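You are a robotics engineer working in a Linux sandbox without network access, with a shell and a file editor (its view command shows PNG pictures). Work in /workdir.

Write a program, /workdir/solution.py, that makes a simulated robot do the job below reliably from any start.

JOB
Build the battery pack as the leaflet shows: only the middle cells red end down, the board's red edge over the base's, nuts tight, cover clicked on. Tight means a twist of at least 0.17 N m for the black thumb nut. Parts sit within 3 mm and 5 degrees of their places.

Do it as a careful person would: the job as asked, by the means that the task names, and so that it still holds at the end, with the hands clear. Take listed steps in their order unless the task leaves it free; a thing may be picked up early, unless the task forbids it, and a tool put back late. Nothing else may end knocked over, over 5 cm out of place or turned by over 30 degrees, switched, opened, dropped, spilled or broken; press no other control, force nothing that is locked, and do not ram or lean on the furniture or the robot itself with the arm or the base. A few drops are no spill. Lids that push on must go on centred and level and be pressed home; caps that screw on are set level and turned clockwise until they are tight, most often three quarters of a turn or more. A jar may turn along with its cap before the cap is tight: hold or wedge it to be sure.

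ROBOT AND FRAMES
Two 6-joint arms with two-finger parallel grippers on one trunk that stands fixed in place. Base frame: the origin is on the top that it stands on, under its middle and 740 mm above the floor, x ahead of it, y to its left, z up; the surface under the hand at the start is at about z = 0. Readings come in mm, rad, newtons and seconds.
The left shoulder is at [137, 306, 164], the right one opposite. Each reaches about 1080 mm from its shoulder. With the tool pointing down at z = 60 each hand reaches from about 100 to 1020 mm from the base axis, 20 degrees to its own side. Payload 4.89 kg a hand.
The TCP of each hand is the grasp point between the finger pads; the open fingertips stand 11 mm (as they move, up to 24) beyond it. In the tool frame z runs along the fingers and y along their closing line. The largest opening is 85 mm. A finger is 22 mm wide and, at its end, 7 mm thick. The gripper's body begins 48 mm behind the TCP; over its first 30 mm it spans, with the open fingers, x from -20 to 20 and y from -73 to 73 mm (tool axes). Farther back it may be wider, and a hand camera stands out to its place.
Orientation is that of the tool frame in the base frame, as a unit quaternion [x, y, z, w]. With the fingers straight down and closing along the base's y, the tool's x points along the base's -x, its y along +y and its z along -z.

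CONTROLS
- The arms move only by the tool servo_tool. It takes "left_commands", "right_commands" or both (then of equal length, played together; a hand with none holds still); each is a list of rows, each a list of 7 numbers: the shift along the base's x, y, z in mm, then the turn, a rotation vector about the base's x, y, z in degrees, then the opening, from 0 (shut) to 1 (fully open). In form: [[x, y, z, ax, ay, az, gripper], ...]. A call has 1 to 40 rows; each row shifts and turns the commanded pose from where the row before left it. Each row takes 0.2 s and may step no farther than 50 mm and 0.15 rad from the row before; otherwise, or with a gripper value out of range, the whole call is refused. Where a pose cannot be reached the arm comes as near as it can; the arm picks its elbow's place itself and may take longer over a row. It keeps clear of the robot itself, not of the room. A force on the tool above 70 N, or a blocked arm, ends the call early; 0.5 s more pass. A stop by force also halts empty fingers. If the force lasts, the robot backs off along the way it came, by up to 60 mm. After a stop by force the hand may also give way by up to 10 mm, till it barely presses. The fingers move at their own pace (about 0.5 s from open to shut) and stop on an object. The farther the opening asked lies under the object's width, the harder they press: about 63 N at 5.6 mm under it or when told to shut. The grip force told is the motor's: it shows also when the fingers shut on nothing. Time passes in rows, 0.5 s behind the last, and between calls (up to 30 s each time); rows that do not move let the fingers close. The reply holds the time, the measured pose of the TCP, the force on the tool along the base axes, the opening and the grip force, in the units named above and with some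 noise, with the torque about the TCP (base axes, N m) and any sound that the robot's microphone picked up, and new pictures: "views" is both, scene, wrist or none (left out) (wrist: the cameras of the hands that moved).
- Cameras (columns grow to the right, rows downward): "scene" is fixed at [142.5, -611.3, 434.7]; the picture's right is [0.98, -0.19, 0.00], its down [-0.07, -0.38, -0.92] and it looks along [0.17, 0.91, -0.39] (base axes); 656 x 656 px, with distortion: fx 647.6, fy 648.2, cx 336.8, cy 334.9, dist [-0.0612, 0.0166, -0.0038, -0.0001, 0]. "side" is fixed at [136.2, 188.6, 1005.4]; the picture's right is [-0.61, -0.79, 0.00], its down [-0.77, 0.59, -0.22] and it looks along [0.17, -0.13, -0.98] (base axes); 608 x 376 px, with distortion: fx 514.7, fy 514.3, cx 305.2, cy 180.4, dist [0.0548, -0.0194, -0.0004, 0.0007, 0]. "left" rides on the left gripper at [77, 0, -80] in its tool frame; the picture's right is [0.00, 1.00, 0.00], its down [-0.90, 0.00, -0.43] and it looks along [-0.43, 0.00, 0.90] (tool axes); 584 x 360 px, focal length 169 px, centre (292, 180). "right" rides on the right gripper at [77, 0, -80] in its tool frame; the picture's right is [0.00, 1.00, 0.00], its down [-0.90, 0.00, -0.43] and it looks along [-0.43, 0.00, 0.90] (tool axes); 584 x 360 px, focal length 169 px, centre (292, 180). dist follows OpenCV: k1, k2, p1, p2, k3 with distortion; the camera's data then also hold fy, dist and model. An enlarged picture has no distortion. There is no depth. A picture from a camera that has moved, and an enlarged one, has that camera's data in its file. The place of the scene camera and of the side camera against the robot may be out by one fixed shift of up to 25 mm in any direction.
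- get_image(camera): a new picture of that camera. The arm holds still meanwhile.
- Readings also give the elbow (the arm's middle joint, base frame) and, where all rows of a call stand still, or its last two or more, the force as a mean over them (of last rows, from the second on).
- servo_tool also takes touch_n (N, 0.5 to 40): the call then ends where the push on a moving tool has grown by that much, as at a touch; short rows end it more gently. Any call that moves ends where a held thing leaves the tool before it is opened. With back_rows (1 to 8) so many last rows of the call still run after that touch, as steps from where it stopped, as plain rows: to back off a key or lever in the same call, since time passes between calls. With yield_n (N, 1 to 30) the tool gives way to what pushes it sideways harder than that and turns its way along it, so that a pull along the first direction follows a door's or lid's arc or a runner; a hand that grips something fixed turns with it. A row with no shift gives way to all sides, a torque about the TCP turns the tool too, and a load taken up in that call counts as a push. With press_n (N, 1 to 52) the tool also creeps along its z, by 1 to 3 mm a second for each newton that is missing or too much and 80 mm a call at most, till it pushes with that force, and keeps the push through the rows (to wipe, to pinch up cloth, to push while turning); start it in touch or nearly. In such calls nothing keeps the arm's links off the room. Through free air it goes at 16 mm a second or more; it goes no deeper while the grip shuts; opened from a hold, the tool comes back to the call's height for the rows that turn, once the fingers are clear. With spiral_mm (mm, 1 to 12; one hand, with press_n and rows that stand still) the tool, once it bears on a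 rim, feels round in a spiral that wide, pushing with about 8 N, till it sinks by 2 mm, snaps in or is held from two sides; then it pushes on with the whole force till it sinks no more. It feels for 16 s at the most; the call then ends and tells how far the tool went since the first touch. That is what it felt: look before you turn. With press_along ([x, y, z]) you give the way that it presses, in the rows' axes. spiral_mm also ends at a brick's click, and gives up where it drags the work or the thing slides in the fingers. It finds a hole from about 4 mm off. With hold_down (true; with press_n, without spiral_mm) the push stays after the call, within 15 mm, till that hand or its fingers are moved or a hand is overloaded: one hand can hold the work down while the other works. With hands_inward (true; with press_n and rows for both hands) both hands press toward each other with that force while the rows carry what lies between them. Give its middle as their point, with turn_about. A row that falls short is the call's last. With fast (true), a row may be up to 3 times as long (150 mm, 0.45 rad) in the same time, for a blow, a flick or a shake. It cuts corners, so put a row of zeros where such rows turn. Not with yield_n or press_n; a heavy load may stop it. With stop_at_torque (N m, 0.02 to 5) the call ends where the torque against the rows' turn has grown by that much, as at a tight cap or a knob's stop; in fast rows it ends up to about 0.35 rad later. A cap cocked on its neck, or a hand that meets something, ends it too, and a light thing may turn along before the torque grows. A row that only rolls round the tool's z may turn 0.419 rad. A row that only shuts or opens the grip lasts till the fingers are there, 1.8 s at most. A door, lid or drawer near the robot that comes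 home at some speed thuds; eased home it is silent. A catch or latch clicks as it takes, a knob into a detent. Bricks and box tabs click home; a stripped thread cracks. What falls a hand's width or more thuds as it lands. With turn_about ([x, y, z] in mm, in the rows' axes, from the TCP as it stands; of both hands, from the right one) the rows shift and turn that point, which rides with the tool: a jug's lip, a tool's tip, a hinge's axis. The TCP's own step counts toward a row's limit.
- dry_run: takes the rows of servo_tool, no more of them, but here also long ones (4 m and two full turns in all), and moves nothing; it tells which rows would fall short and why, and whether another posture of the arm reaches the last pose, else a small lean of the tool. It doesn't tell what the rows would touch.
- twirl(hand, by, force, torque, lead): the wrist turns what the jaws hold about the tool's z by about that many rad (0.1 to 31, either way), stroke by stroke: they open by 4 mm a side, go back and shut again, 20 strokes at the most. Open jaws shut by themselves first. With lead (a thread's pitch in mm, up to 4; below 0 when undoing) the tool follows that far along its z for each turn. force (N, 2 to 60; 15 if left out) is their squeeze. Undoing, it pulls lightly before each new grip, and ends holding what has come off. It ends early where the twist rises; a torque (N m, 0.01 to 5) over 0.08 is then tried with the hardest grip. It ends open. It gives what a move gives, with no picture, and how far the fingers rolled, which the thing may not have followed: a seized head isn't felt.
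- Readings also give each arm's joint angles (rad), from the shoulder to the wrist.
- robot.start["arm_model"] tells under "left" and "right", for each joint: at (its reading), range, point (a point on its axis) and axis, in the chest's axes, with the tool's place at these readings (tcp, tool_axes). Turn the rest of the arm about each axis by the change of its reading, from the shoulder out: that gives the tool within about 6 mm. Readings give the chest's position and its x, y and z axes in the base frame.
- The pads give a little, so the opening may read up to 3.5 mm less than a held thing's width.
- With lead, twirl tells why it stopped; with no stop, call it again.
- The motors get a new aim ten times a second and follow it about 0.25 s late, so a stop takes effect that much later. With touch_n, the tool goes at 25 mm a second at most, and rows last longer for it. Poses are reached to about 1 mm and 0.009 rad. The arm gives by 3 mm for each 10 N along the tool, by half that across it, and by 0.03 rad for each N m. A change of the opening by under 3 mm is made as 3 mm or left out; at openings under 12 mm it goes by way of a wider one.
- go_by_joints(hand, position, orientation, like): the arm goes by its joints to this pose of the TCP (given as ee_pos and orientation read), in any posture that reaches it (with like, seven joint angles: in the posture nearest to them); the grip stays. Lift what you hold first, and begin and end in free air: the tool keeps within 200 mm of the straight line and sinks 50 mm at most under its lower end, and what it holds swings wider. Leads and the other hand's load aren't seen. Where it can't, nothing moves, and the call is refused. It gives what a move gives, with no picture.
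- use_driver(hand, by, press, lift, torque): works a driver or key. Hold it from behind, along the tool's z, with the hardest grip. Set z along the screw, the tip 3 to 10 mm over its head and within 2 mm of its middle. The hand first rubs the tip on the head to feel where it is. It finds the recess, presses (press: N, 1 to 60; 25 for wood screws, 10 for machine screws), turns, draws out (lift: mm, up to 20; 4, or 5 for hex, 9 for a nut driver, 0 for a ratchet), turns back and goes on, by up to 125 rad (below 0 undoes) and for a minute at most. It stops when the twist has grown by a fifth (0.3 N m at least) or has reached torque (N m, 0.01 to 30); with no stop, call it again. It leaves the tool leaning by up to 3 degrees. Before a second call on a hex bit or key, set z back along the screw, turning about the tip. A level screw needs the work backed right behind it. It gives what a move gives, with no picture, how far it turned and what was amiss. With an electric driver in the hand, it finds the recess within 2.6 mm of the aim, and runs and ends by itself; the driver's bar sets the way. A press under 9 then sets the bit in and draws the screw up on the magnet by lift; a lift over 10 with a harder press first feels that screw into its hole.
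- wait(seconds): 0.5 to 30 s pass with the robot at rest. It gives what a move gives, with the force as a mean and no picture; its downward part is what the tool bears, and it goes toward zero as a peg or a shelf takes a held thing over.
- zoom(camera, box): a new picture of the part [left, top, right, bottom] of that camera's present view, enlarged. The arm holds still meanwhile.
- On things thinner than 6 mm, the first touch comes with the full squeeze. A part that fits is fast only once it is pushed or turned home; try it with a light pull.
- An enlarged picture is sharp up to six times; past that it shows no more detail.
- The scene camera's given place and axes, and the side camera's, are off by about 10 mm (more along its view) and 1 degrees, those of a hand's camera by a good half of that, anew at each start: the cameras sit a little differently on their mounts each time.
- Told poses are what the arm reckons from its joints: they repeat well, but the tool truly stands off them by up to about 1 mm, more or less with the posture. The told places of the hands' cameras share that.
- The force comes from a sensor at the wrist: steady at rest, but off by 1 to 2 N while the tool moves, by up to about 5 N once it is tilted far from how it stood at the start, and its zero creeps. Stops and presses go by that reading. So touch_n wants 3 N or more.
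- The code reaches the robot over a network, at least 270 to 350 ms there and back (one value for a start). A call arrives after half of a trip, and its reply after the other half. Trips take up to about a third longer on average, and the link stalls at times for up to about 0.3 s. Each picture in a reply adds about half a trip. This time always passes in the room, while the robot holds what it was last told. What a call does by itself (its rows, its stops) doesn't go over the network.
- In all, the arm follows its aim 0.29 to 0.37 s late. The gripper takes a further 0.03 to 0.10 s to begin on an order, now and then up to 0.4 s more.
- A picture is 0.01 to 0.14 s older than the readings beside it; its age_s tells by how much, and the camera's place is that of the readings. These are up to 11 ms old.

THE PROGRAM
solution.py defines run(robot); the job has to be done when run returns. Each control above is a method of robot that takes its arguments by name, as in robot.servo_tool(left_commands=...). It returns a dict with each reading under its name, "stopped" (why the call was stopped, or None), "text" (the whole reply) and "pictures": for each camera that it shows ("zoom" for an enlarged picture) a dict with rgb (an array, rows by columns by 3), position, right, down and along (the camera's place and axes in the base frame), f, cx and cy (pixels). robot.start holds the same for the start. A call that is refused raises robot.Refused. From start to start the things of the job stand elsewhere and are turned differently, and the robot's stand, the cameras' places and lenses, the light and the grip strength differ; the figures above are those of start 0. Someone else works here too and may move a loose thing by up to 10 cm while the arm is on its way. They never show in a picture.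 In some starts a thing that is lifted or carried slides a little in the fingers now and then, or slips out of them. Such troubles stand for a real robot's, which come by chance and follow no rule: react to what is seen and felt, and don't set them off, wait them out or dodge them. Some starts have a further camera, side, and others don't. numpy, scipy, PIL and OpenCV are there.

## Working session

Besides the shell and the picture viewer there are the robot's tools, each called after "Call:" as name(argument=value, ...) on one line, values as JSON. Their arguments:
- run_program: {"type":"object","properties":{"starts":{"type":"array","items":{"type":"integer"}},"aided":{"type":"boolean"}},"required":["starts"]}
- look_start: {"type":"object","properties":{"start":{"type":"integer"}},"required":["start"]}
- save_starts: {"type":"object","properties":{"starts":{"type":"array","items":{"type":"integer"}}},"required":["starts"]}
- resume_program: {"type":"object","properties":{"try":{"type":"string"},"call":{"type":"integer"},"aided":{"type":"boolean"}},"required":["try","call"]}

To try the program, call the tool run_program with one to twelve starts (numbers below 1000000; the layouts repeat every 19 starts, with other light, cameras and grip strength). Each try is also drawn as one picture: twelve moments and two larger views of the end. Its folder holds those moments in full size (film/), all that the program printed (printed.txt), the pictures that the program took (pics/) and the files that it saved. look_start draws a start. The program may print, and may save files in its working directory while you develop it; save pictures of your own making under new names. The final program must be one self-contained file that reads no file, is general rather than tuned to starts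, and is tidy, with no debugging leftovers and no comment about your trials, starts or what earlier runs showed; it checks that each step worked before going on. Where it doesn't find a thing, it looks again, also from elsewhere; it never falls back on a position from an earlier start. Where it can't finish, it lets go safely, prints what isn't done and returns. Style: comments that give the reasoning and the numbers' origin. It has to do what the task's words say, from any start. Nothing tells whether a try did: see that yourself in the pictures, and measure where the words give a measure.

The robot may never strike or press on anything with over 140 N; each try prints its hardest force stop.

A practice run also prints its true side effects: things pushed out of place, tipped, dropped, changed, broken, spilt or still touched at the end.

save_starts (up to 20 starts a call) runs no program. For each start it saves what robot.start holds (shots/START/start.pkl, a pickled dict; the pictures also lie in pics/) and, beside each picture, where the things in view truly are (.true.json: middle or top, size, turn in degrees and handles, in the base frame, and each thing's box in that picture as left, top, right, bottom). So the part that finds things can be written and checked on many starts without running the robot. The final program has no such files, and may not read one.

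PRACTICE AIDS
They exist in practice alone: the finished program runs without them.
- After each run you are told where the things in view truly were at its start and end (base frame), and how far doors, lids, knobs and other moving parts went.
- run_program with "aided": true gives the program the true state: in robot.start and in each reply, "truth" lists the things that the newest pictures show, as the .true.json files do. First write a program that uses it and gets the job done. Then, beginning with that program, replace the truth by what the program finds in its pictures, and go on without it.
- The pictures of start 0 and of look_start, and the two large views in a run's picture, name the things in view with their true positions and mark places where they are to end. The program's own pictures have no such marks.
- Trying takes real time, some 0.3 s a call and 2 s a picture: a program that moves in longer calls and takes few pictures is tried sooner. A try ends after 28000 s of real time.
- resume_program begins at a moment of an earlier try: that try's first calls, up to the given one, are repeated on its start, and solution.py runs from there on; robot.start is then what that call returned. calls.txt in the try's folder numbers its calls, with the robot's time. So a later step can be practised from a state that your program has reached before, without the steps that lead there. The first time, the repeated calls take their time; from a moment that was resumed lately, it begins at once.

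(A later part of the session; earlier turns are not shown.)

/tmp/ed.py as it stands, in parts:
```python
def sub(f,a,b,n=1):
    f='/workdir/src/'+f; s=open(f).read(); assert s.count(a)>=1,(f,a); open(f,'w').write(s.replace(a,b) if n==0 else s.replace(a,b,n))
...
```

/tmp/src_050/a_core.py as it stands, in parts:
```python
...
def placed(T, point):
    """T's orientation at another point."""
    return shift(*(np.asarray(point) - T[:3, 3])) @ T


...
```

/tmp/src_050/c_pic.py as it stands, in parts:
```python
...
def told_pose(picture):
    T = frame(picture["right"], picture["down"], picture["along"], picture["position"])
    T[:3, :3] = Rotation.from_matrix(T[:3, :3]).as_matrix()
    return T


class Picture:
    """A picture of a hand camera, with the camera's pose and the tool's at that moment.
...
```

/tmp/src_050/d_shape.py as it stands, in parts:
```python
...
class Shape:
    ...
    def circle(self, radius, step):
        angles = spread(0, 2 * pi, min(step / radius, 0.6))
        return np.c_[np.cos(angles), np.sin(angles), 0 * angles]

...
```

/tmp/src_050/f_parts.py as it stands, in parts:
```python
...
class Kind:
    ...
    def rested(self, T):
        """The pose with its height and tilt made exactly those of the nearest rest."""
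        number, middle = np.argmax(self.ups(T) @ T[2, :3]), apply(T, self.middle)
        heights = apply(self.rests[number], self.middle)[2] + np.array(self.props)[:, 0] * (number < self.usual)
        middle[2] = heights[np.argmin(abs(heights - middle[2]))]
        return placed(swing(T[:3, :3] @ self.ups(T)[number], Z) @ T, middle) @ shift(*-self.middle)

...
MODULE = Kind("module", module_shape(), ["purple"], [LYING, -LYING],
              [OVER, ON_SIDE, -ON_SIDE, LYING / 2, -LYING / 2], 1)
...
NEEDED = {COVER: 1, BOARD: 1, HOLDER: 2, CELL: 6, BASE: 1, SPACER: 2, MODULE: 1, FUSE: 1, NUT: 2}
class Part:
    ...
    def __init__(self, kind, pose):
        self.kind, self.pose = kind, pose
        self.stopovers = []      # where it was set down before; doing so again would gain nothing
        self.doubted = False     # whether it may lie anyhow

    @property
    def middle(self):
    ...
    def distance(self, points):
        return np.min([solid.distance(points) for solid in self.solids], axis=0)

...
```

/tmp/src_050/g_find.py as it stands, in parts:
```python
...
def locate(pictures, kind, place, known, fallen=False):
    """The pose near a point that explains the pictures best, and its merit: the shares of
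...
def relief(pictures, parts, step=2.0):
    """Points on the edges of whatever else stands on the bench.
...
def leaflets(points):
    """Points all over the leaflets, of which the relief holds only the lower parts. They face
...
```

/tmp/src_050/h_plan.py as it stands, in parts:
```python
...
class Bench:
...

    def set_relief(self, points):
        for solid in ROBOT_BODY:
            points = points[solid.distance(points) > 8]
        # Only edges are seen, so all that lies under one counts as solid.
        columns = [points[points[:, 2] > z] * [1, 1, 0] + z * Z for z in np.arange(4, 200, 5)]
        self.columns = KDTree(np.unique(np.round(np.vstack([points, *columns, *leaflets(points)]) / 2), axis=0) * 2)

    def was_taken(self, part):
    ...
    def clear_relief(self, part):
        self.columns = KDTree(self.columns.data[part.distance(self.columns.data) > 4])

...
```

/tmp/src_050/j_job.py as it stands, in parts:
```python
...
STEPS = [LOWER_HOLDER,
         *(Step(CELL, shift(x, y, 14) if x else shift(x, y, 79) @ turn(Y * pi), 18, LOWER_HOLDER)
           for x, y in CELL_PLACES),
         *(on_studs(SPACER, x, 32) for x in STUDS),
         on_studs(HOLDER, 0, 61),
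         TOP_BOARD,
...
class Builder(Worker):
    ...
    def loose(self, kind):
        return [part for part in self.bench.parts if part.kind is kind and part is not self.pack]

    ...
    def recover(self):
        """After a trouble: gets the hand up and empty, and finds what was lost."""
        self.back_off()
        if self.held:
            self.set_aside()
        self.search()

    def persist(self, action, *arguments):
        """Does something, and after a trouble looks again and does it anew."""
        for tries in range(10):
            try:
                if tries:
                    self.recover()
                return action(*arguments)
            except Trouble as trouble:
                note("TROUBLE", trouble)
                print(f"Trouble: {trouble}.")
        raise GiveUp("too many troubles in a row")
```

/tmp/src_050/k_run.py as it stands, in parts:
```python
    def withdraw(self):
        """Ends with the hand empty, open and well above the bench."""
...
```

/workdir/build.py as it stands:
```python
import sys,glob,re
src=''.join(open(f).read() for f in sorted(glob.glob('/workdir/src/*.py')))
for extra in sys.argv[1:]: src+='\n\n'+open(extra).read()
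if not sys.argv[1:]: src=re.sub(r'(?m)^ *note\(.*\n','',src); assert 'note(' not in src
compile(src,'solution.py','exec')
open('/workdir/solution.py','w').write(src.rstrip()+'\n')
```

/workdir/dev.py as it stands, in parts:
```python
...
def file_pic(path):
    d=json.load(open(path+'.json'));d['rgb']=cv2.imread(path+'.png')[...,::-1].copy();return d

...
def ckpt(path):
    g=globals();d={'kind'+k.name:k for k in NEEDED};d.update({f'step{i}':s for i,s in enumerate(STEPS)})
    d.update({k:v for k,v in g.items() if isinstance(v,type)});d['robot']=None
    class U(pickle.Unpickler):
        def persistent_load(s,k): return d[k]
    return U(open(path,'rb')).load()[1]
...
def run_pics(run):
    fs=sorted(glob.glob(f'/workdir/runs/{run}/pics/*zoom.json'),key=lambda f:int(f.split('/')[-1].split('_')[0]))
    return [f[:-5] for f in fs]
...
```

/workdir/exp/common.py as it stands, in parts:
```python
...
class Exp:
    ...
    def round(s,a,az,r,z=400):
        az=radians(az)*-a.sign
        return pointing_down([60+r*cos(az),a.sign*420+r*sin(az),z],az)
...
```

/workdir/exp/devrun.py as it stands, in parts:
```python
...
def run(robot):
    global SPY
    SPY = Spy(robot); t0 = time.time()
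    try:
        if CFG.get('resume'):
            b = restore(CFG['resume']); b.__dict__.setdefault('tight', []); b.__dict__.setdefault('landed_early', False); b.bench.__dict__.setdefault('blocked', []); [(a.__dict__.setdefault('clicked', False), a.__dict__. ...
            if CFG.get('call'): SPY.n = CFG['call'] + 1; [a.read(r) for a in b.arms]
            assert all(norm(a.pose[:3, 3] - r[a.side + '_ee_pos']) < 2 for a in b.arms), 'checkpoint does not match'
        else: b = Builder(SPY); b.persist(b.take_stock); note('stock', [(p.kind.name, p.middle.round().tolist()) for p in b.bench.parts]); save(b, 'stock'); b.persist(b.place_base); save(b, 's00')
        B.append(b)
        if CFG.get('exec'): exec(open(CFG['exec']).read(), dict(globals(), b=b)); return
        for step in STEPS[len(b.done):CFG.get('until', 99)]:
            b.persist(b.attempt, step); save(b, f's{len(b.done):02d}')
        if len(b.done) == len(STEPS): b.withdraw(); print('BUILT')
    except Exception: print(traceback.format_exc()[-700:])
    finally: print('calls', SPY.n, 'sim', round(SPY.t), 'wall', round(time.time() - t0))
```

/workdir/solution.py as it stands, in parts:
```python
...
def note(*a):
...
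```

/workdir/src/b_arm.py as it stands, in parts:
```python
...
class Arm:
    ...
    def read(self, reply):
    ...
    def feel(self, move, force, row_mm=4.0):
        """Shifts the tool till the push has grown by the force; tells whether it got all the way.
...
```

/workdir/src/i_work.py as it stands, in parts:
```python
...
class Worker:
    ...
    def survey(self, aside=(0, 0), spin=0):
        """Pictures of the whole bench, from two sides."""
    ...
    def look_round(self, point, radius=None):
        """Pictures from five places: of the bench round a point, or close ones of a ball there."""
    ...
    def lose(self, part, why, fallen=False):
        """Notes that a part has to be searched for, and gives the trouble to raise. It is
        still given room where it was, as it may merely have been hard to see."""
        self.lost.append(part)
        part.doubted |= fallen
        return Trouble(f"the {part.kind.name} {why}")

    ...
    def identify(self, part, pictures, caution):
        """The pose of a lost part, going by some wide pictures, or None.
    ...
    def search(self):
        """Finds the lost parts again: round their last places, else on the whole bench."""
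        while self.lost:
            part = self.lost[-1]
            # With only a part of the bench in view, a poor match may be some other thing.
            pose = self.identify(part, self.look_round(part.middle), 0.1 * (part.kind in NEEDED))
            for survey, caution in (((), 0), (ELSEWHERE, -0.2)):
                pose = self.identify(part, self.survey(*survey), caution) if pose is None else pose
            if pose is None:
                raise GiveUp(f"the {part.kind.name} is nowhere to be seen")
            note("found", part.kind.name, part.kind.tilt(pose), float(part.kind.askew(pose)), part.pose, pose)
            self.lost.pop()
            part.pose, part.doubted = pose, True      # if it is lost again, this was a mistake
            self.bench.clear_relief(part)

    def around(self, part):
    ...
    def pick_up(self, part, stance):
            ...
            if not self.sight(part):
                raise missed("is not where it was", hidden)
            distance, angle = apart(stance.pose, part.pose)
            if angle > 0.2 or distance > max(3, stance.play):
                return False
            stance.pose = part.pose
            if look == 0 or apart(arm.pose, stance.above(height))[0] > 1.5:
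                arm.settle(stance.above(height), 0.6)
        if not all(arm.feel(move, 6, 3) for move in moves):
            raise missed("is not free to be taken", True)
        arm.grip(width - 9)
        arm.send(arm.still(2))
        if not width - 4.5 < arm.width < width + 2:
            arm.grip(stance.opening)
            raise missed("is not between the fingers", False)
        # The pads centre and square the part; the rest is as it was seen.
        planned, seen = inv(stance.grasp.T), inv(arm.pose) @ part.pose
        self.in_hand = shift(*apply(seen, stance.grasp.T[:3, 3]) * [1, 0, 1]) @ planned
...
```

```bash
cd /workdir && cat src/i_zzwrench.py && sed -n 1,230p src/b_arm.py
```

```text
# ---------------------------------------------------------------------------------------
# Turning a nut
# ---------------------------------------------------------------------------------------

# The job asks for 0.17 N m, and the reading is good to 0.02.
TIGHT, TIGHT_ENOUGH = 0.26, 0.21
PITCH, THREAD = 0.8, 4.8      # an M5 nut that is set on its stud has six turns to go
# The knurled rim grips like an octagon: 23 mm across its flats and 25 across its corners.
FLAT, NUT_OPENING = pi / 4, 32


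class Wrench:
    """A hand that stands round a nut, with its fingertips at a level 2 mm over the sockets."""

    def __init__(self, arm, level):
        self.arm, self.level = arm, level
        self.idle = 0      # what the twist reads with open fingers

    def roll_range(self, has_room):
        """The angles between which the wrist can roll where it stands."""
        arm, hand, ends = self.arm, hand_skin(NUT_OPENING, 7), []
        for limit in arm.limits[5] + [0.1, -0.1]:
            angles = list(itertools.takewhile(lambda angle: has_room(apply(arm.pose @ turn(Z * angle), hand)),
                                              np.linspace(0, limit - arm.roll, 30)))
            while angles and not arm.clear_of_robot([arm.pose @ turn(Z * angle) for angle in angles[::-5][::-1]]):
                angles = angles[:-2]
            ends.append(arm.roll + (angles[-1] if angles else 0))
        if ends[1] - ends[0] < 1.2 * FLAT:
            raise GiveUp("the wrist has no room to turn the nut")
        return ends

    def rise(self):
        return self.arm.pose[2, 3] - self.level[2]

    def stand(self, rise):
        """Centres the open hand, and sets it upright so far over its level."""
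        arm = self.arm
        arm.follow([placed(swing(arm.pose[:3, 2], -Z) @ arm.pose, self.level + rise * Z)])

    def take_anew(self, low, rise):
        """Lets go, rolls back to the first flats after the angle low, and grips so far over the
        level. A grip beside the flats would itself turn the nut, or the pack with it."""
        arm, over = self.arm, max(rise, 0)
        flats = arm.roll + FLAT / 2 * (arm.width > 24.2)
        back = low + (flats - low) % FLAT - arm.roll
        arm.relax()
        arm.grip(NUT_OPENING)
        self.stand(over + 0.7)
        if not arm.send(arm.rolls(back) + arm.still(1), stop_at_torque=0.12):
            raise Trouble("the fingers met something by the nut")
        for _ in range(4):
            self.stand(over)
            if rise < 0 or -0.6 < self.rise() - rise < 0.4:
                break
        if rise < 0 and not arm.feel((rise - self.rise()) * Z, 5, 1):
            raise Trouble("the fingers met something by the nut")
        self.idle = arm.moment[2]
        arm.grip(16)

    def holds(self):
        return self.arm.width > 21

    def run_down(self, low, high, height):
        """Turns the nut down from a height to near its seat, in strokes as long as the wrist allows.

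        These sweep over a socket, and would lever the loose board up if they caught it. So the
        fingers take little more than the top 3 mm of the rim, and leave the last third of a turn."""
        arm, left = self.arm, 2 * pi * (min(height, THREAD) / PITCH - 0.35)
        while left > 2 * FLAT:
            self.take_anew(low, np.clip(left / (2 * pi) * PITCH - 0.4, 0.3, 2.5))
            stroke = min(left, high - arm.roll)
            free = self.holds() and arm.push(8, arm.rolls(stroke) + arm.still(1), stop_at_torque=0.11)
            left -= stroke
            note("stroke", free, left / 2 / pi, arm.pose[:3, 3] - self.level, arm.width, arm.force, arm.moment)
            if not free or not self.holds():
                return

    def make_tight(self, low, high, seat):
        """Tightens the nut in short strokes with a deep grip, for which the fingers have to stay
        within 27 degrees of the pack's cross line. A push keeps the pack from turning along."""
        arm = self.arm
        across = arm.roll + atan2(-seat[:3, 1] @ arm.pose[:3, 0], seat[:3, 1] @ arm.pose[:3, 1]) + pi * np.arange(-3, 4)
        spans = np.clip(across[:, None] + np.radians([-27, 27]), low, high)
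        low, high = max(spans, key=lambda span: np.ptp(span) - 0.01 * abs(span[0] - arm.roll))
        if high - low < 1.15 * FLAT:
            raise GiveUp("the wrist has no room to tighten the nut")
        twists = [0.1]
        for _ in range(20):
            self.take_anew(low, -4.5)
            if not self.holds():
                raise Trouble("the nut is not between the fingers")
            # On its seat the twist grows by 0.2 N m a radian. It is read at rest after each bit,
            # and a single high reading may be a snag.
            while arm.roll < high - 0.06 and self.rise() > -6.5:
                bit = max(0.12, (TIGHT - max(twists[-2:])) / 0.35)
                arm.push(20, arm.rolls(min(bit, high - arm.roll), max(0.1, bit / 3)) + arm.still(3))
                twists.append(arm.moment[2] - self.idle)
                note("bit", twists[-1], arm.roll - low, arm.pose[:3, 3] - self.level, arm.width, arm.force)
                if sum(twist > TIGHT_ENOUGH for twist in twists) >= (2 if max(twists[-2:]) > TIGHT else 5):
                    return
        raise Trouble("the nut does not get tight")


# ---------------------------------------------------------------------------------------
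# Arms
# ---------------------------------------------------------------------------------------

JOINTS = [0, 1, 3, 4, 5, 6]      # the third of the seven readings is no real joint
FULL_OPENING = 85.0
ROW_MM, ROW_RAD = 42.0, 0.13     # a little under the 50 mm and 0.15 rad that a row may step


def between(A, B, share, roll):
    """A pose on the straight way from A to B that rolls by `roll` about the tool's z."""
    lean = rotvec_of(swing(A[:3, 2], B[:3, 2]))
    point = A[:3, 3] + share * (B[:3, 3] - A[:3, 3])
    return placed(turn(lean * share) @ A @ turn(Z * roll * share), point)


def roll_between(A, B):
    return yaw_of(inv(swing(A[:3, 2], B[:3, 2]) @ A) @ B)


class Arm:
    """One arm: its kinematics, its last readings and its plain moves."""

    def __init__(self, robot, side):
        self.robot, self.side = robot, side
        self.sign = 1 if side == "left" else -1
        start = robot.start
        model = start["arm_model"][side]
        chest = frame(*start["chest axes"], start["chest position"])
        self.q_model = np.array(model["at"])[JOINTS]
        self.limits = np.array(model["range"])[JOINTS]
        self.points = apply(chest, np.array(model["point"])[JOINTS])
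        self.axes = unit(np.array(model["axis"])[JOINTS] @ chest[:3, :3].T)
        self.tool_model = chest @ frame(*model["tool_axes"], model["tcp"])
        self.clicked = False                 # whether a catch was heard since this was reset
        self.read(start)
        self.opening = FULL_OPENING          # the commanded opening
        self.told_mount = inv(self.pose) @ told_pose(start["pictures"][side])
        self.focal = start["pictures"][side]["f"]
        self.camera_error = np.eye(4)        # true camera pose in the told camera's frame
        self.cast = 0                        # the camera's colour cast
        self.refused = []                    # poses that proved out of its reach

    def read(self, reply):
        side = self.side
        rotation = Rotation.from_quat(reply[side + "_orientation"]).as_matrix()
        self.pose = frame(*rotation.T, reply[side + "_ee_pos"])
        self.q = np.array(reply[side + "_joint angles"])[JOINTS]
        self.width = reply[side + "_grip_width"]
        self.force = np.array(reply[side + "_wrist_force"])
        self.moment = np.array(reply[side + "_moment"])
        self.stopped, self.text = reply["stopped"], reply["text"]
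        heard = self.text.partition("heard:")[2].partition("\n")[0]
        self.clicked |= "snap" in heard or "click" in heard
        for report in ("leant on something", "out of reach"):
            if report in self.text:
                self.stopped = self.stopped or report
                self.refused.append(self.pose)

    @property
    def roll(self):
        """The wrist's angle, counted about the tool's z on either arm."""
        return self.q[5] * np.sign(self.axes[5] @ self.tool_model[:3, 2])

    def forward(self, q):
        """Tool pose, joint points and joint axes at the joint angles q."""
        T, points, axes = np.eye(4), [], []
        for point, axis, angle in zip(self.points, self.axes, q - self.q_model):
            points.append(apply(T, point))
            axes.append(T[:3, :3] @ axis)
            step = turn(axis * angle)
            step[:3, 3] = point - step[:3, :3] @ point
            T = T @ step
        return T @ self.tool_model, np.array(points), np.array(axes)

    def leeway(self, q):
        """How far the joints are from their ends, less 0.05, and from a nearly straight elbow
        or wrist, where they would race."""
        return min(*(q - self.limits[:, 0] - 0.05), *(self.limits[:, 1] - q - 0.05), q[2] - 0.3, abs(sin(q[4])) - 0.25)

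    def inverse(self, T, q):
        """Joint angles for T in the posture of the nearby angles q, or None. From a posture
        with no leeway left, others that are hardly worse have to lead out."""
        least = np.clip(self.leeway(q) - 0.02, -0.07, 0)
        for _ in range(12):
            now, points, axes = self.forward(q)
            miss = T[:3, 3] - now[:3, 3]
            twist = cv2.Rodrigues(T[:3, :3] @ now[:3, :3].T)[0].ravel()
            if norm(miss) < 1 and norm(twist) < 0.005:
                return q if self.leeway(q) > least else None
            jacobian = np.vstack([np.cross(axes, now[:3, 3] - points).T, axes.T])
            step = np.linalg.lstsq(jacobian, np.r_[miss, twist], rcond=None)[0]
            q = q + step * min(1.0, 0.5 / np.abs(step).max())
        return None

    def line(self, A, q, B):
        """Poses and joint angles along the straight way from A to B, or None.

        The wrist cannot go round and round, so the roll may have to go the long way."""
        short = roll_between(A, B)
        lean = norm(rotvec_of(swing(A[:3, 2], B[:3, 2])))
        for roll in sorted((short, short - 2 * pi, short + 2 * pi), key=abs):
            count = max(1, ceil(apart(A, B)[0] / 80), ceil((abs(roll) + lean) / 0.5))
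            way, angles = [], q
            for i in range(1, count + 1):
                T = between(A, B, i / count, roll)
                angles = self.inverse(T, angles)
                if angles is None:
                    break
                way.append((T, angles))
            else:
                return way
        return None

    def rows(self, poses, row_mm, row_rad):
        """Rows for servo_tool that lead from the measured pose through the poses."""
        rows, last = [], self.pose
        for T in poses:
            move, rotvec = T[:3, 3] - last[:3, 3], rotvec_of(T @ inv(last))
            count = max(1, ceil(norm(move) / row_mm), ceil(norm(rotvec) / row_rad))
            row = [*(move / count), *np.degrees(rotvec / count), self.opening / FULL_OPENING]
            rows += [[float(v) for v in row]] * count
            last = T
        return rows

    def still(self, count):
        return [[0.0] * 6 + [self.opening / FULL_OPENING]] * count

    def send(self, rows, **options):
        """Plays the rows; tells whether nothing stopped them."""
        for first in range(0, len(rows), 40):
            commands = {self.side + "_commands": rows[first:first + 40]}
            self.read(self.robot.servo_tool(**commands, views="none", **options))
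            if self.stopped:
                return False
        return True

    def follow(self, poses, row_mm=ROW_MM):
        """Goes through the poses in free air."""
        self.send(self.rows(poses, row_mm, ROW_RAD) + self.still(2))      # the arm lags by 1/3 s
        distance, angle = apart(self.pose, poses[-1])
        if self.stopped or distance > 8 or angle > 0.06:
            raise Trouble(f"the {self.side} arm did not get through: {self.stopped or 'it fell short'}")

    def feel(self, move, force, row_mm=4.0):
        """Shifts the tool till the push has grown by the force; tells whether it got all the way.

        It is one call, since each call measures the growth from its own start. Close to the
        robot's body the arm may hold back without a word, so the place is checked as well."""
        count, goal = int(np.clip(ceil(norm(move) / row_mm), 1, 38)), shift(*move) @ self.pose
        rows = self.rows([goal], norm(move) / count + 1e-6, 1)
        return self.send(rows + self.still(2), touch_n=force) and apart(self.pose, goal)[0] < 3.5

    def settle(self, T, within=0.3):
        """Comes down to T. Each move to the side lands some 0.3 mm off at random, whereas a
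        plain descent keeps its line, so the hand corrects only till it has had a good landing."""
        self.follow([raised(T, 10)], 15)
        idle = self.force
        for height in (8, 6, 4, 2, 6, 4, 2):
            if norm(T[:2, 3] - self.pose[:2, 3]) < within and apart(T, self.pose)[1] < 0.02 * within:
                break
            self.follow([raised(T, height)])
            within *= 1.1
            if norm(self.force - idle) > 7:
                self.relax()
                raise Trouble(f"the {self.side} hand met something on its way down")
        self.follow([raised(self.pose, T[2, 3] - self.pose[2, 3])])

    def rolls(self, angle, row_rad=0.41):
        """Rows that only roll about the tool's z, which may be 0.419 rad long."""
        count = max(1, ceil(abs(angle) / row_rad))
        return self.rows([self.pose @ turn(Z * angle / count)], 1, 1) * count

    def give(self, force):
        """How far the tool yields to a force: by the stated figures, and by 0.29 mrad a N m in
        each of the three big joints, as measured in presses."""
        tool, points, axes = self.forward(self.q)
        levers, along = np.cross(axes, tool[:3, 3] - points)[:3], tool[:3, 2]
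        return 0.15 * (force + along * (along @ force)) + 0.29e-6 * levers.T @ levers @ force

    def push(self, force, rows, **options):
        """Plays rows while it presses straight down; the push stays. It aims a little inward,
        as the bending arm would else shove the work outward."""
        along = -Z if "spiral_mm" in options else unit(self.give(-Z))
        return self.send(rows, press_n=force, press_along=along.tolist(), **options)

    def nudge(self, move):
        self.send(self.rows([shift(*move) @ self.pose], 4, 1) + self.still(3))

    def relax(self):
        """Takes a push off, as the arm would lunge when it lets go."""
        if self.force[2] > 1.5:
            self.nudge(self.give((self.force[2] - 1) * Z))

    def press(self, force, rows, tipping=0 * X, **options):
        """Presses straight down for a while; gives the height that it got down to.

        A hard push is built up in steps. The tool creeps the faster the more force is missing,
        and would else overshoot as a part comes home.

        tipping: the direction in which a plug that is half in can lean over, which jams it.
        The push then slants as the plug does, and the fingers right it till it has clicked.
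        Its lever is 20 mm, of which the arm's own give accounts for some 8."""
        idle, move = self.force, 0 * X
        for step in range(20, force - 4, 5):
            self.push(step, self.rows([shift(*move) @ self.pose], 4, 1) + self.still(4))
            slant = 0 if self.clicked else (self.force - idle) @ tipping / step
            move = -np.clip(12 * slant, -1.2, 1.2) * tipping
        self.push(force, self.still(rows), **options)
        note("press", force, self.text)
        height = self.pose[2, 3]
        self.relax()
        return height

    def grip(self, opening):
        self.opening = float(np.clip(opening, 0, FULL_OPENING))
        self.send(self.still(1))

    def clear_of_robot(self, poses):
        """Asks the robot whether this way keeps clear of its own body and other arm."""
        try:
            reply = self.robot.dry_run(**{self.side + "_commands": self.rows(poses, 1e4, 1.5)})
        except self.robot.Refused:
            return False
        return "fall short" not in reply["text"]

    def was_refused(self, T):
        return any(norm(T[:2, 3] - other[:2, 3]) < 15 and angle_between(T, other) < 0.15 for other in self.refused)
```

```bash
cd /workdir && cp -r src /tmp/src_059 && cat > /tmp/e.py <<'EOF'
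exec(open('/tmp/ed.py').read())
sub('h_plan.py','''    def set_relief(self, points):
''','''    def add_relief(self, points, sheets=()):
''')
sub('h_plan.py','''        self.columns = KDTree(np.unique(np.round(np.vstack([points, *columns, *leaflets(points)]) / 2), axis=0) * 2)
''','''        points = np.vstack([self.columns.data, points, *columns, *sheets])
        self.columns = KDTree(np.unique(np.round(points / 2), axis=0) * 2)
''')
EOF
grep -n "BENCH_CORNER\|BENCH_SIZE" src/*.py; sed -n 245,285p src/g_find.py
```

```text
src/g_find.py:5:BENCH_CORNER, BENCH_SIZE = np.array([-60, -480]), np.array([700, 1080])
src/g_find.py:11:    rows, columns = (BENCH_SIZE / step).astype(int)
src/g_find.py:12:    return cv2.warpPerspective(image, picture.from_plane(z, BENCH_CORNER, step), (columns, rows),
src/g_find.py:38:    points = np.c_[BENCH_CORNER + step * np.argwhere(peaks), np.take(heights, np.argmax(layers, axis=0)[peaks])]
src/g_find.py:257:    grid = tuple((BENCH_SIZE / step).astype(int))
src/g_find.py:271:            seen = cv2.warpPerspective(agreement, picture.from_plane(z, BENCH_CORNER, step), tuple(PICTURE_SIZE))
src/g_find.py:295:    voters = np.zeros((len(heights), *(BENCH_SIZE / step).astype(int)), np.uint32)      # a bit for each picture
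src/g_find.py:301:        place = np.round((points[-1][:, :2] - BENCH_CORNER) / step).astype(int)


# ---------------------------------------------------------------------------------------
# Everything else on the bench, as a cloud of points
# ---------------------------------------------------------------------------------------

def edge_heights(pictures, heights, step):
    """For each pixel of each picture, the number of the height at which the pictures' edges
    agree best when they are laid on a level plane, and how well they agree there."""
    levels = [np.float16(np.log((picture.smooth + 25) / 100)) for picture in pictures]
    best = np.zeros((len(pictures), *PICTURE_SIZE[::-1]), np.float32)
    layer = np.zeros(best.shape, np.uint8)
    grid = tuple((BENCH_SIZE / step).astype(int))
    for number, z in enumerate(heights):
        total, views = np.zeros((*grid, 6), np.float32), np.zeros(grid, np.float32)
        for picture, level in zip(pictures, levels):
            laid = on_grid(picture, np.float32(level), z, step, np.nan)
            left, top, width, height = cv2.boundingRect(np.uint8(np.isfinite(laid[..., 0])))
            if min(width, height) > 3:
                window = np.s_[top:top + height, left:left + width]
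                slopes = np.dstack([cv2.Sobel(laid[window], -1, *order, scale=1 / 8) for order in ((1, 0), (0, 1))])
                strength = np.sqrt(np.einsum("ijk,ijk->ij", slopes, slopes) + 0.06 ** 2)
                total[window] += np.nan_to_num(slopes / strength[..., None])
                views[window] += np.isfinite(strength)
        agreement = np.sqrt(np.einsum("ijk,ijk->ij", total, total)) / (views + 2) * np.float32(1 - z / 2000)
        for i, picture in enumerate(pictures):
            seen = cv2.warpPerspective(agreement, picture.from_plane(z, BENCH_CORNER, step), tuple(PICTURE_SIZE))
            layer[i][seen > best[i]] = number
            best[i] = np.maximum(best[i], seen)
    return layer, best


def strange_edges(picture, parts):
    """The picture's edge pixels that belong to none of the known parts."""
    edges = cv2.Canny(cv2.GaussianBlur(picture.rgb, (0, 0), 1), 25, 50, L2gradient=True)
    for solid in (solid for part in parts for solid in part.solids):
        hull = cv2.convexHull(np.int32(np.clip(picture.project(solid.skin(12)), -3000, 3000)))
        cv2.fillConvexPoly(edges, hull, 0)
        cv2.polylines(edges, [hull], True, 0, 7)
    return edges > 0
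```

```bash
cd /workdir && cat > /tmp/e.py <<'EOF'
exec(open('/tmp/ed.py').read())
sub('h_plan.py','''    def set_relief(self, points):
''','''    def add_relief(self, points):
''')
sub('h_plan.py','''        self.columns = KDTree(np.unique(np.round(np.vstack([points, *columns, *leaflets(points)]) / 2), axis=0) * 2)
''','''        points = np.vstack([self.columns.data, points, *columns, *leaflets(points)])
        self.columns = KDTree(np.unique(np.round(points / 2), axis=0) * 2)

    def add_surroundings(self, part, pictures):
        """Adds the low things near a part, which other parts may have hidden from the survey."""
        points = relief(pictures, self.parts)
        for other in self.parts:
            points = points[other.distance(points) > 10] if other is not part else points
        self.add_relief(points[(part.distance(points) < 60) & (points[:, 2] < 40)])
''')
sub('j_job.py','set_relief','add_relief')
sub('f_parts.py','''        self.doubted = False     # whether it may lie anyhow
''','''        self.doubted = False     # whether it may lie anyhow
        self.hemmed_in = False   # whether the fingers have met something unknown beside it
''')
sub('i_work.py','''            # With only a part of the bench in view, a poor match may be some other thing.
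            pose = self.identify(part, self.look_round(part.middle), 0.1 * (part.kind in NEEDED))
''','''            pictures = self.look_round(part.middle)
            # With only a part of the bench in view, a poor match may be some other thing.
            pose = self.identify(part, pictures, 0.1 * (part.kind in NEEDED))
''')
sub('i_work.py','''            self.bench.clear_relief(part)
''','''            if part.hemmed_in and len(pictures) > 3:
                self.bench.add_surroundings(part, pictures)
            self.bench.clear_relief(part)
''')
sub('i_work.py','''        if not all(arm.feel(move, 6, 3) for move in moves):
''','''        part.hemmed_in = not all(arm.feel(move, 6, 3) for move in moves)
        if part.hemmed_in:
''')
EOF
python /tmp/e.py; sed -i 's/set_relief/add_relief/' /tmp/p2.py dev.py; sed -i "s/p.__dict__.setdefault('doubted', False))/p.__dict__.setdefault('doubted', False), p.__dict__.setdefault('hemmed_in', False))/" exp/devrun.py
awk '$1>=1085' runs/059_start220/notes.txt | cut -c1-190 | head -60; cat dev.py | head -60
```

```text
1087 2018s w2776 sight module 0.86 1.00 at [360.  273.1   9.6] d [-0.48  0.09 -0.11] r [ 0.03  0.04 -0.18]
1106 2049s w2814 chosen module left 2 135 46 11.50 [0. 0. 0.] 36 5.60
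1108 2052s w2816 sight module 0.77 1.00 at [360.2 272.5   9.5] d [ 0.19 -0.63 -0.09] r [ 0.07  0.12 -0.07]
1111 2056s w2819 sight module 0.81 1.00 at [360.5 273.3   9.6] d [0.29 0.76 0.06] r [-0.01 -0.09 -0.45]
1114 2062s w2822 gripped module 25.90 0.00 at [-7.2 -0.7 21.9] d [-0.95 -0.66 -0.61] r [-0.12 -0.05  0.09]
1118 2071s w2829 TROUBLE the left arm did not get through: stopped in row 18 (left hand): the held thing left the tool; the commanded pose is now the measured one
1150 2117s w2866 suspect module 2.09 0.00 at [372.2  23.7   7.2] d [-0.02  0.19  0.21] r [-0.08  0.16  0.11]
1150 2117s w2866 found module 0.00 0.00 at [372.2  23.7   7. ] d [-48.21 -56.46  -7.  ] r [ -36.14  105.42 -105.37]
1168 2160s w2910 chosen module left 2 135 46 11.20 [0. 0. 0.] 36 6.50
1170 2166s w2913 sight module 0.84 1.00 at [371.6  23.9   7. ] d [-0.58  0.17 -0.02] r [-0.09 -0.04  0.52]
1173 2170s w2916 sight module 0.92 1.00 at [371.9  23.5   7. ] d [ 0.33 -0.42 -0.01] r [ 0.12 -0.   -0.03]
1174 2174s w2918 TROUBLE the module is not free to be taken
1206 2218s w2956 suspect module 2.14 0.00 at [372.2  23.6   7. ] d [ 0.36  0.01 -0.01] r [-0.45 -0.32  0.46]
1206 2218s w2956 found module 0.00 0.00 at [372.2  23.6   7. ] d [0.23 0.14 0.03] r [-0.03  0.04  0.01]
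1233 2275s w3006 chosen module right 2 135 46 11.20 [0. 0. 0.] 36 6.50
1235 2282s w3010 sight module 0.63 1.00 at [372.   23.9   7. ] d [-0.12  0.29  0.  ] r [-0.04  0.06 -3.5 ]
1239 2288s w3013 sight module 0.92 1.00 at [372.3  24.6   7. ] d [0.3  0.67 0.01] r [ 0.01 -0.02  3.44]
1240 2291s w3015 TROUBLE the module is not free to be taken
1272 2336s w3051 suspect module 2.08 0.00 at [372.7  25.1   6.8] d [ 0.03  0.   -0.22] r [ 1.1   0.13 -0.07]
1272 2336s w3051 found module 0.00 0.00 at [372.7  25.1   7. ] d [ 0.35  0.56 -0.01] r [ 0.03 -0.05  0.2 ]
1293 2437s w3174 chosen module right 1 0 46 5.30 [0. 0. 0.] 36 6.50
1295 2444s w3178 sight module 0.91 1.00 at [372.1  25.5   7. ] d [-0.56  0.42 -0.03] r [-0.07  0.02 -0.34]
1298 2449s w3181 sight module 0.98 1.00 at [372.   25.3   6.9] d [-0.11 -0.23 -0.06] r [-0.04  0.    0.1 ]
1299 2452s w3183 TROUBLE the module is not free to be taken
1331 2498s w3218 suspect module 2.20 0.00 at [372.9  25.3   6.9] d [ 0.25  0.14 -0.12] r [ 0.52 -1.48 -0.03]
1331 2498s w3218 found module 0.00 0.00 at [372.9  25.3   7. ] d [ 0.84 -0.04  0.09] r [ 0.11 -0.02  0.71]
1350 2601s w3339 chosen module right 1 0 46 5.40 [0. 0. 0.] 36 6.50
1352 2606s w3342 sight module 0.95 1.00 at [372.5  24.8   7. ] d [-0.38 -0.47 -0.01] r [-0.02 -0.32 -0.33]
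1355 2610s w3344 sight module 0.98 1.00 at [372.5  25.    7. ] d [ 0.04  0.15 -0.01] r [-0.17  0.11 -0.23]
1356 2614s w3345 TROUBLE the module is not free to be taken
1388 2658s w3380 suspect module 2.17 0.00 at [372.7  25.3   7.1] d [0.16 0.29 0.06] r [ 0.   -1.    0.42]
1388 2658s w3380 found module 0.00 0.00 at [372.7  25.3   7. ] d [0.16 0.33 0.02] r [0.19 0.22 0.55]
1405 2756s w3498 chosen module right 1 20 46 7.00 [0. 0. 0.] 36 6.50
1407 2763s w3502 sight module 0.88 1.00 at [372.5  25.4   7. ] d [-0.2   0.15  0.01] r [ 0.17  0.11 -0.68]
1410 2767s w3505 sight module 0.97 1.00 at [372.3  25.3   7. ] d [-0.19 -0.09 -0.05] r [-0.08 -0.16  0.04]
1411 2770s w3506 TROUBLE the module is not free to be taken
1443 2816s w3542 suspect module 2.24 0.00 at [372.7  25.2   6.7] d [-0.01  0.08 -0.28] r [ 0.1  -0.78  0.34]
1443 2816s w3542 found module 0.00 0.00 at [372.7  25.2   7. ] d [ 0.4  -0.11  0.04] r [-0.08  0.05  0.47]
1458 2920s w3674 chosen module right 1 20 46 7.00 [0. 0. 0.] 36 6.50
1460 2926s w3677 sight module 0.97 1.00 at [372.5  24.8   7. ] d [-0.22 -0.38 -0.03] r [-0.09 -0.21 -0.34]
1463 2930s w3680 sight module 0.94 1.00 at [372.5  24.8   7. ] d [ 0.05 -0.    0.02] r [ 0.2   0.22 -0.03]
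1464 2934s w3682 TROUBLE the module is not free to be taken
1496 2978s w3718 suspect module 2.10 0.00 at [372.8  25.2   7.1] d [0.37 0.05 0.14] r [-0.49 -1.21 -0.03]
1496 2978s w3718 found module 0.00 0.00 at [372.8  25.2   7. ] d [0.32 0.31 0.01] r [-0.11 -0.    0.19]
1509 3094s w3864 chosen module right 1 20 46 3.50 [0. 0. 0.] 36 6.50
1511 3099s w3867 sight module 0.97 1.00 at [372.1  24.7   7. ] d [-0.75 -0.4   0.  ] r [-0.06  0.   -0.24]
1514 3103s w3870 sight module 0.94 1.00 at [371.9  24.7   7. ] d [-0.16 -0.07 -0.02] r [-0.01 -0.06 -0.11]
1515 3106s w3871 TROUBLE the module is not free to be taken
1547 3151s w3906 suspect module 2.19 0.00 at [372.7  25.2   6.6] d [ 0.12  0.08 -0.4 ] r [ 0.51 -1.15  0.16]
1547 3151s w3906 found module 0.00 0.00 at [372.7  25.2   7. ] d [0.8  0.5  0.02] r [0.07 0.06 0.68]
1558 3252s w4031 chosen module right 1 20 46 3.60 [0. 0. 0.] 36 6.50
1560 3259s w4034 sight module 0.94 1.00 at [372.4  25.4   6.9] d [-0.34  0.26 -0.05] r [-0.05 -0.   -0.63]
1563 3264s w4037 sight module 0.97 0.98 at [372.1  25.6   7. ] d [-0.26  0.16  0.02] r [-0.02  0.03  0.22]
1564 3267s w4039 TROUBLE the module is not free to be taken
import glob,pickle,sys,numpy as np,cv2
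exec(''.join(open(f).read() for f in sorted(glob.glob('/workdir/src/*.py'))))
from mos import mos
class FakeRobot:
    def __init__(s,start): s.start=start
def load(run):
    d=pickle.load(open(glob.glob(f'/workdir/runs/{run}/data.pkl')[0],'rb'))
    arms={s:Arm(FakeRobot(d['start']),s) for s in('left','right')}
    pics=[]
    for x in d['data']:
        arms[x['side']].width=x['width'];p=Picture(arms[x['side']],x['pic']);p.tag=x['tag'];p.width=x['width'];p.said=x['pose'];pics.append(p)
    return arms,pics
np.set_printoptions(precision=2,suppress=True,linewidth=170)

def draw(p,items,k=1,others=()):
    im=cv2.resize(p.rgb[...,::-1],None,fx=k,fy=k,interpolation=cv2.INTER_CUBIC)
    for shape,T in items:
        m=EdgeMatch(p,shape,T,0.5,others)
        for u,f,o in zip(p.project(apply(T,m.local)),m.found,m.offsets):
            cv2.circle(im,tuple(int(v) for v in ((u+.5)*k-.5)*8),int(6*k**.5),(0,255,0) if f and abs(o)<1 else (255,0,255),-1,cv2.LINE_AA,3)
    return im
def ortho(p,T,xs,ys,s):
    x,y=np.meshgrid(np.arange(*xs,s),np.arange(*ys,s)[::-1])
    return sample(p.rgb,p.project(apply(T,np.dstack([x,y,0*x]))))[...,::-1].copy()
def dims(P,build,par,prior,rounds=4,reach=(2,1.2,.8,.5),fixed=(),each=False):
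    par=dict(par);T=prior.T
    for rc in reach:
        T,sc=fit(P,build(**par),prior,(max(rc,1),rc),T=T)
        Ts=[fit([p],build(**par),Prior(T,[.3,.3,.1],[.1,.1,.2]),(rc,))[0] if each else T for p in P]
        def cost(par):
            sh=build(**par);c=[]
            for p,t in zip(P,Ts):
                m=EdgeMatch(p,sh,t,rc);s=max(.6,.4*rc*m.px_per_mm)
                c.extend(np.where(m.found,1-1/(1+(m.offsets/s)**2),1))
            return np.mean(c)
        for k in par:
            if k in fixed: continue
            ds=np.linspace(-rc,rc,11);cs=np.array([cost({**par,k:par[k]+d}) for d in ds]);i=int(np.clip(cs.argmin(),2,8))
            a=np.polyfit(ds[i-2:i+3],cs[i-2:i+3],2);par[k]+=np.clip(-a[1]/2/a[0],ds[i-1],ds[i+1]) if a[0]>0 else ds[cs.argmin()]
    T,sc=fit(P,build(**par),prior,(.5,),T=T)
    print({k:round(float(v),2) for k,v in par.items()},'T',T[:3,3],np.degrees(rotvec_of(T)),'score %.2f'%sc)
    return par,T
import inspect
def defaults(f): return {k:v.default for k,v in inspect.signature(f).parameters.items()}

def survey_of(n):
    r=glob.glob(f'/workdir/runs/01[12]_start{n}')[0]
    arms,pics=load(r.split('/')[-1])
    cal=pickle.load(open(r+'/cal.pkl','rb'))
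    for a in arms.values(): a.camera_error=cal[a.side]; a.cast=colour_cast([p for p in pics if p.arm is a])
    truth=list(pickle.load(open(r+'/data.pkl','rb'))['truth'].values())
    return arms,pics,truth

import json
def file_pic(path):
    d=json.load(open(path+'.json'));d['rgb']=cv2.imread(path+'.png')[...,::-1].copy();return d

KINDS={k.name:k for k in NEEDED}
def crops(pics,kind,T,n=4,size=220,k=3):
    out=[]
```

```bash
cd /workdir && python - <<'EOF'
exec(open('/tmp/ed.py').read())
sub('j_job.py','for tries in range(10):','for tries in range(14):')
EOF
cat > /workdir/exp/x220.py <<'EOF'
b.arm=[a for a in b.arms if a.side=='left'][0]; b.parked=[a for a in b.arms if a.side=='right']; b.arm.opening=46
m=b.loose(MODULE)[0]; m.pose=MODULE.rested(placed(m.pose,[372,24,7])); m.hemmed_in=True; b.lose(m,'',True)
b.recover()
for step in STEPS[len(b.done):]:
    b.persist(b.attempt, step)
b.withdraw(); print('BUILT')
EOF
echo '{"resume":"/workdir/runs/059_start220/s14.ckpt","call":1174,"exec":"/workdir/exp/x220.py","keep":0}' > cfg.json
python build.py exp/devrun.py
cat > /tmp/b.py <<'EOF'
exec(open('dev.py').read())
import time
run='059_start220'
b=ckpt(f'runs/{run}/s14.ckpt')
fs=run_pics(run); zs=[l.split() for l in open(f'runs/{run}/calls.txt') if l.strip().endswith('zoom')]
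a=[x for x in b.arms if x.side=='left'][0]
def pic(f):
    d=file_pic(f); a.pose=told_pose(d)@inv(a.told_mount); a.width=85; return Picture(a,d)
P=[pic(f) for f,z in zip(fs,zs) if 1174<int(z[0])<=1206]; print(len(P))
def top(points):
    im=np.zeros((400,400,3),np.uint8)
    for x,y,z in sorted(points.tolist(),key=lambda p:p[2]):
        c=cv2.applyColorMap(np.uint8([[min(255,z*8)]]),cv2.COLORMAP_JET)[0,0].tolist(); cv2.circle(im,(int(200-(y-25)*2),int(200-(x-372)*2)),2,c,-1)
    for x,y,z in mod.skin: cv2.circle(im,(int(200-(y-25)*2),int(200-(x-372)*2)),1,(255,255,255),-1)
    return im
mod=[p for p in b.bench.parts if p.kind is MODULE][0]
m,T=locate(P[5:],MODULE,np.array([370,28,7.]),[],True); mod.pose=T
ims=[top(b.bench.columns.data)]
n=len(b.bench.columns.data)
b.bench.add_relief(np.zeros((0,3))); print(n,len(b.bench.columns.data))
b.bench.add_surroundings(mod,[P[0]]*4); print(n,len(b.bench.columns.data))
b.bench.add_surroundings(mod,P[:5]); b.bench.clear_relief(mod); print(n,len(b.bench.columns.data))
ims.append(top(b.bench.columns.data))
ims.append(cv2.resize(P[7].rgb[...,::-1],(648,400)))
cv2.imwrite('/tmp/m.png',np.hstack(ims))
EOF
export OMP_NUM_THREADS=1; python - < /tmp/b.py
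```

```text
10
107294 107294
107294 107294
107294 107623
```

View /tmp/m.png

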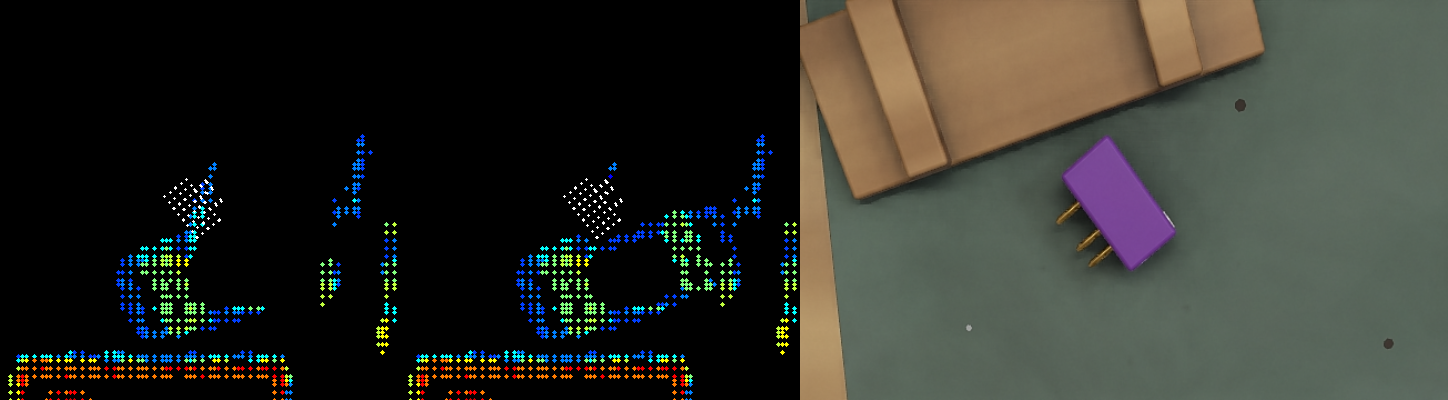

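Call:
resume_program(try="059_start220", call=1174)

```text
start 220: the program ran to its end; ended at 2627 s after 234 calls; force stops 0; side effects: none; picture: runs/060_start220/film.png
truly, at the start (base frame, mm): battery pack base middle [234.0, 222.0, 44.0], turned -92.0 degrees; cell holder middle [46.0, 235.0, 9.0], turned 175.0 degrees; cell holder middle [296.0, 422.0, 9.0], turned -74.0 degrees; teal cell middle [220.0, 50.0, 38.0], turned 90.0 degrees; teal cell middle [220.0, 92.0, 38.0], turned 160.0 degrees; teal cell middle [125.0, -8.0, 32.0], turned -147.0 degrees; teal cell middle [397.0, 230.0, 32.0], turned 50.0 degrees; teal cell middle [266.0, 8.0, 38.0], turned 10.0 degrees; teal cell middle [266.0, 50.0, 38.0], turned 80.0 degrees; blue spacer middle [353.0, 229.0, 15.0], turned 5.0 degrees; blue spacer middle [151.0, 210.0, 15.0], turned -94.0 degrees; green contact board middle [378.0, -14.0, 18.0], turned 166.0 degrees; black thumb nut middle [345.0, 279.0, 8.0], turned 151.0 degrees; black thumb nut middle [447.0, 273.0, 8.0], turned -112.0 degrees; yellow blade fuse middle [418.0, 100.0, 3.0], turned 34.0 degrees; purple balance module middle [69.0, 122.0, 7.0], turned 162.0 degrees
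truly, at the end (base frame, mm): battery pack base middle [233.0, 227.0, 44.0], turned -93.0 degrees; cell holder middle [233.0, 227.0, 70.0], turned 87.0 degrees; teal cell middle [252.0, 250.0, 46.0], turned 124.0 degrees; teal cell middle [216.0, 228.0, 46.0], turned 144.0 degrees; teal cell middle [249.0, 202.0, 46.0], turned 154.0 degrees; teal cell middle [217.0, 252.0, 46.0], turned 53.0 degrees; teal cell middle [250.0, 226.0, 46.0], turned 8.0 degrees; teal cell middle [214.0, 204.0, 46.0], turned 98.0 degrees; blue spacer middle [236.0, 274.0, 46.0], turned 5.0 degrees; green contact board middle [233.0, 228.0, 86.0], turned -94.0 degrees; black thumb nut middle [230.0, 180.0, 89.0], turned 100.0 degrees; black thumb nut middle [236.0, 274.0, 89.0], turned 176.0 degrees; yellow blade fuse middle [232.0, 212.0, 95.0], turned -94.0 degrees; purple balance module middle [234.0, 244.0, 96.0], turned 86.0 degrees; orange pack cover middle [233.0, 227.0, 73.0], turned -93.0 degrees; fuse block middle [348.0, 163.0, 7.0], turned -90.0 degrees
BUILT
calls 1408 sim 2627 wall 683
```

```bash
cd /workdir && grep -h "chosen\|TROUBLE" runs/060_start220/notes.txt | cut -c1-150; for d in runs/059_*; do echo -n "$d: "; grep -h " stroke " $d/notes.txt | awk '{printf "%s ", substr($5,1,1)}'; echo -n " | bits "; grep -c " bit " $d/notes.txt; done; python build.py; cp solution.py /tmp/final_061.py; wc -l solution.py; awk 'length>120' solution.py | wc -l; grep -c "note(" solution.py; python -c "import ast;ast.parse(open('solution.py').read())"
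```

```text
1233 2271s w2327 chosen module left 2 135 38 1.00 [0. 0. 0.] 36 6.50
1263 2323s w2369 chosen module left 1 135 46 11.50 [0. 0. 0.] 36 6.50
1288 2367s w2400 chosen module left 0 45 46 11.50 [0. 0. 0.] 36 5.70
1346 2483s w2630 chosen cover left 0 0 34 11.50 [0. 0. 0.] 24 6.40
runs/059_start218: T T T T T T F T T T T T T T  | bits 29
runs/059_start219: T T T T T T T T T T T T T  | bits 24
runs/059_start220: T T T T T T T T T T T T T  | bits 24
runs/059_start221: T T T T T T T T T T T T T T  | bits 18
runs/059_start222: T T T T T T T T T T T T T T  | bits 22
runs/059_start223: T T T T T T T T T T T T T T  | bits 23
runs/059_start233: T T T T T T T T T T T T T T  | bits 21
runs/059_start236: T T T T T T T T T T T T T T  | bits 22
2850 solution.py
0
0
```

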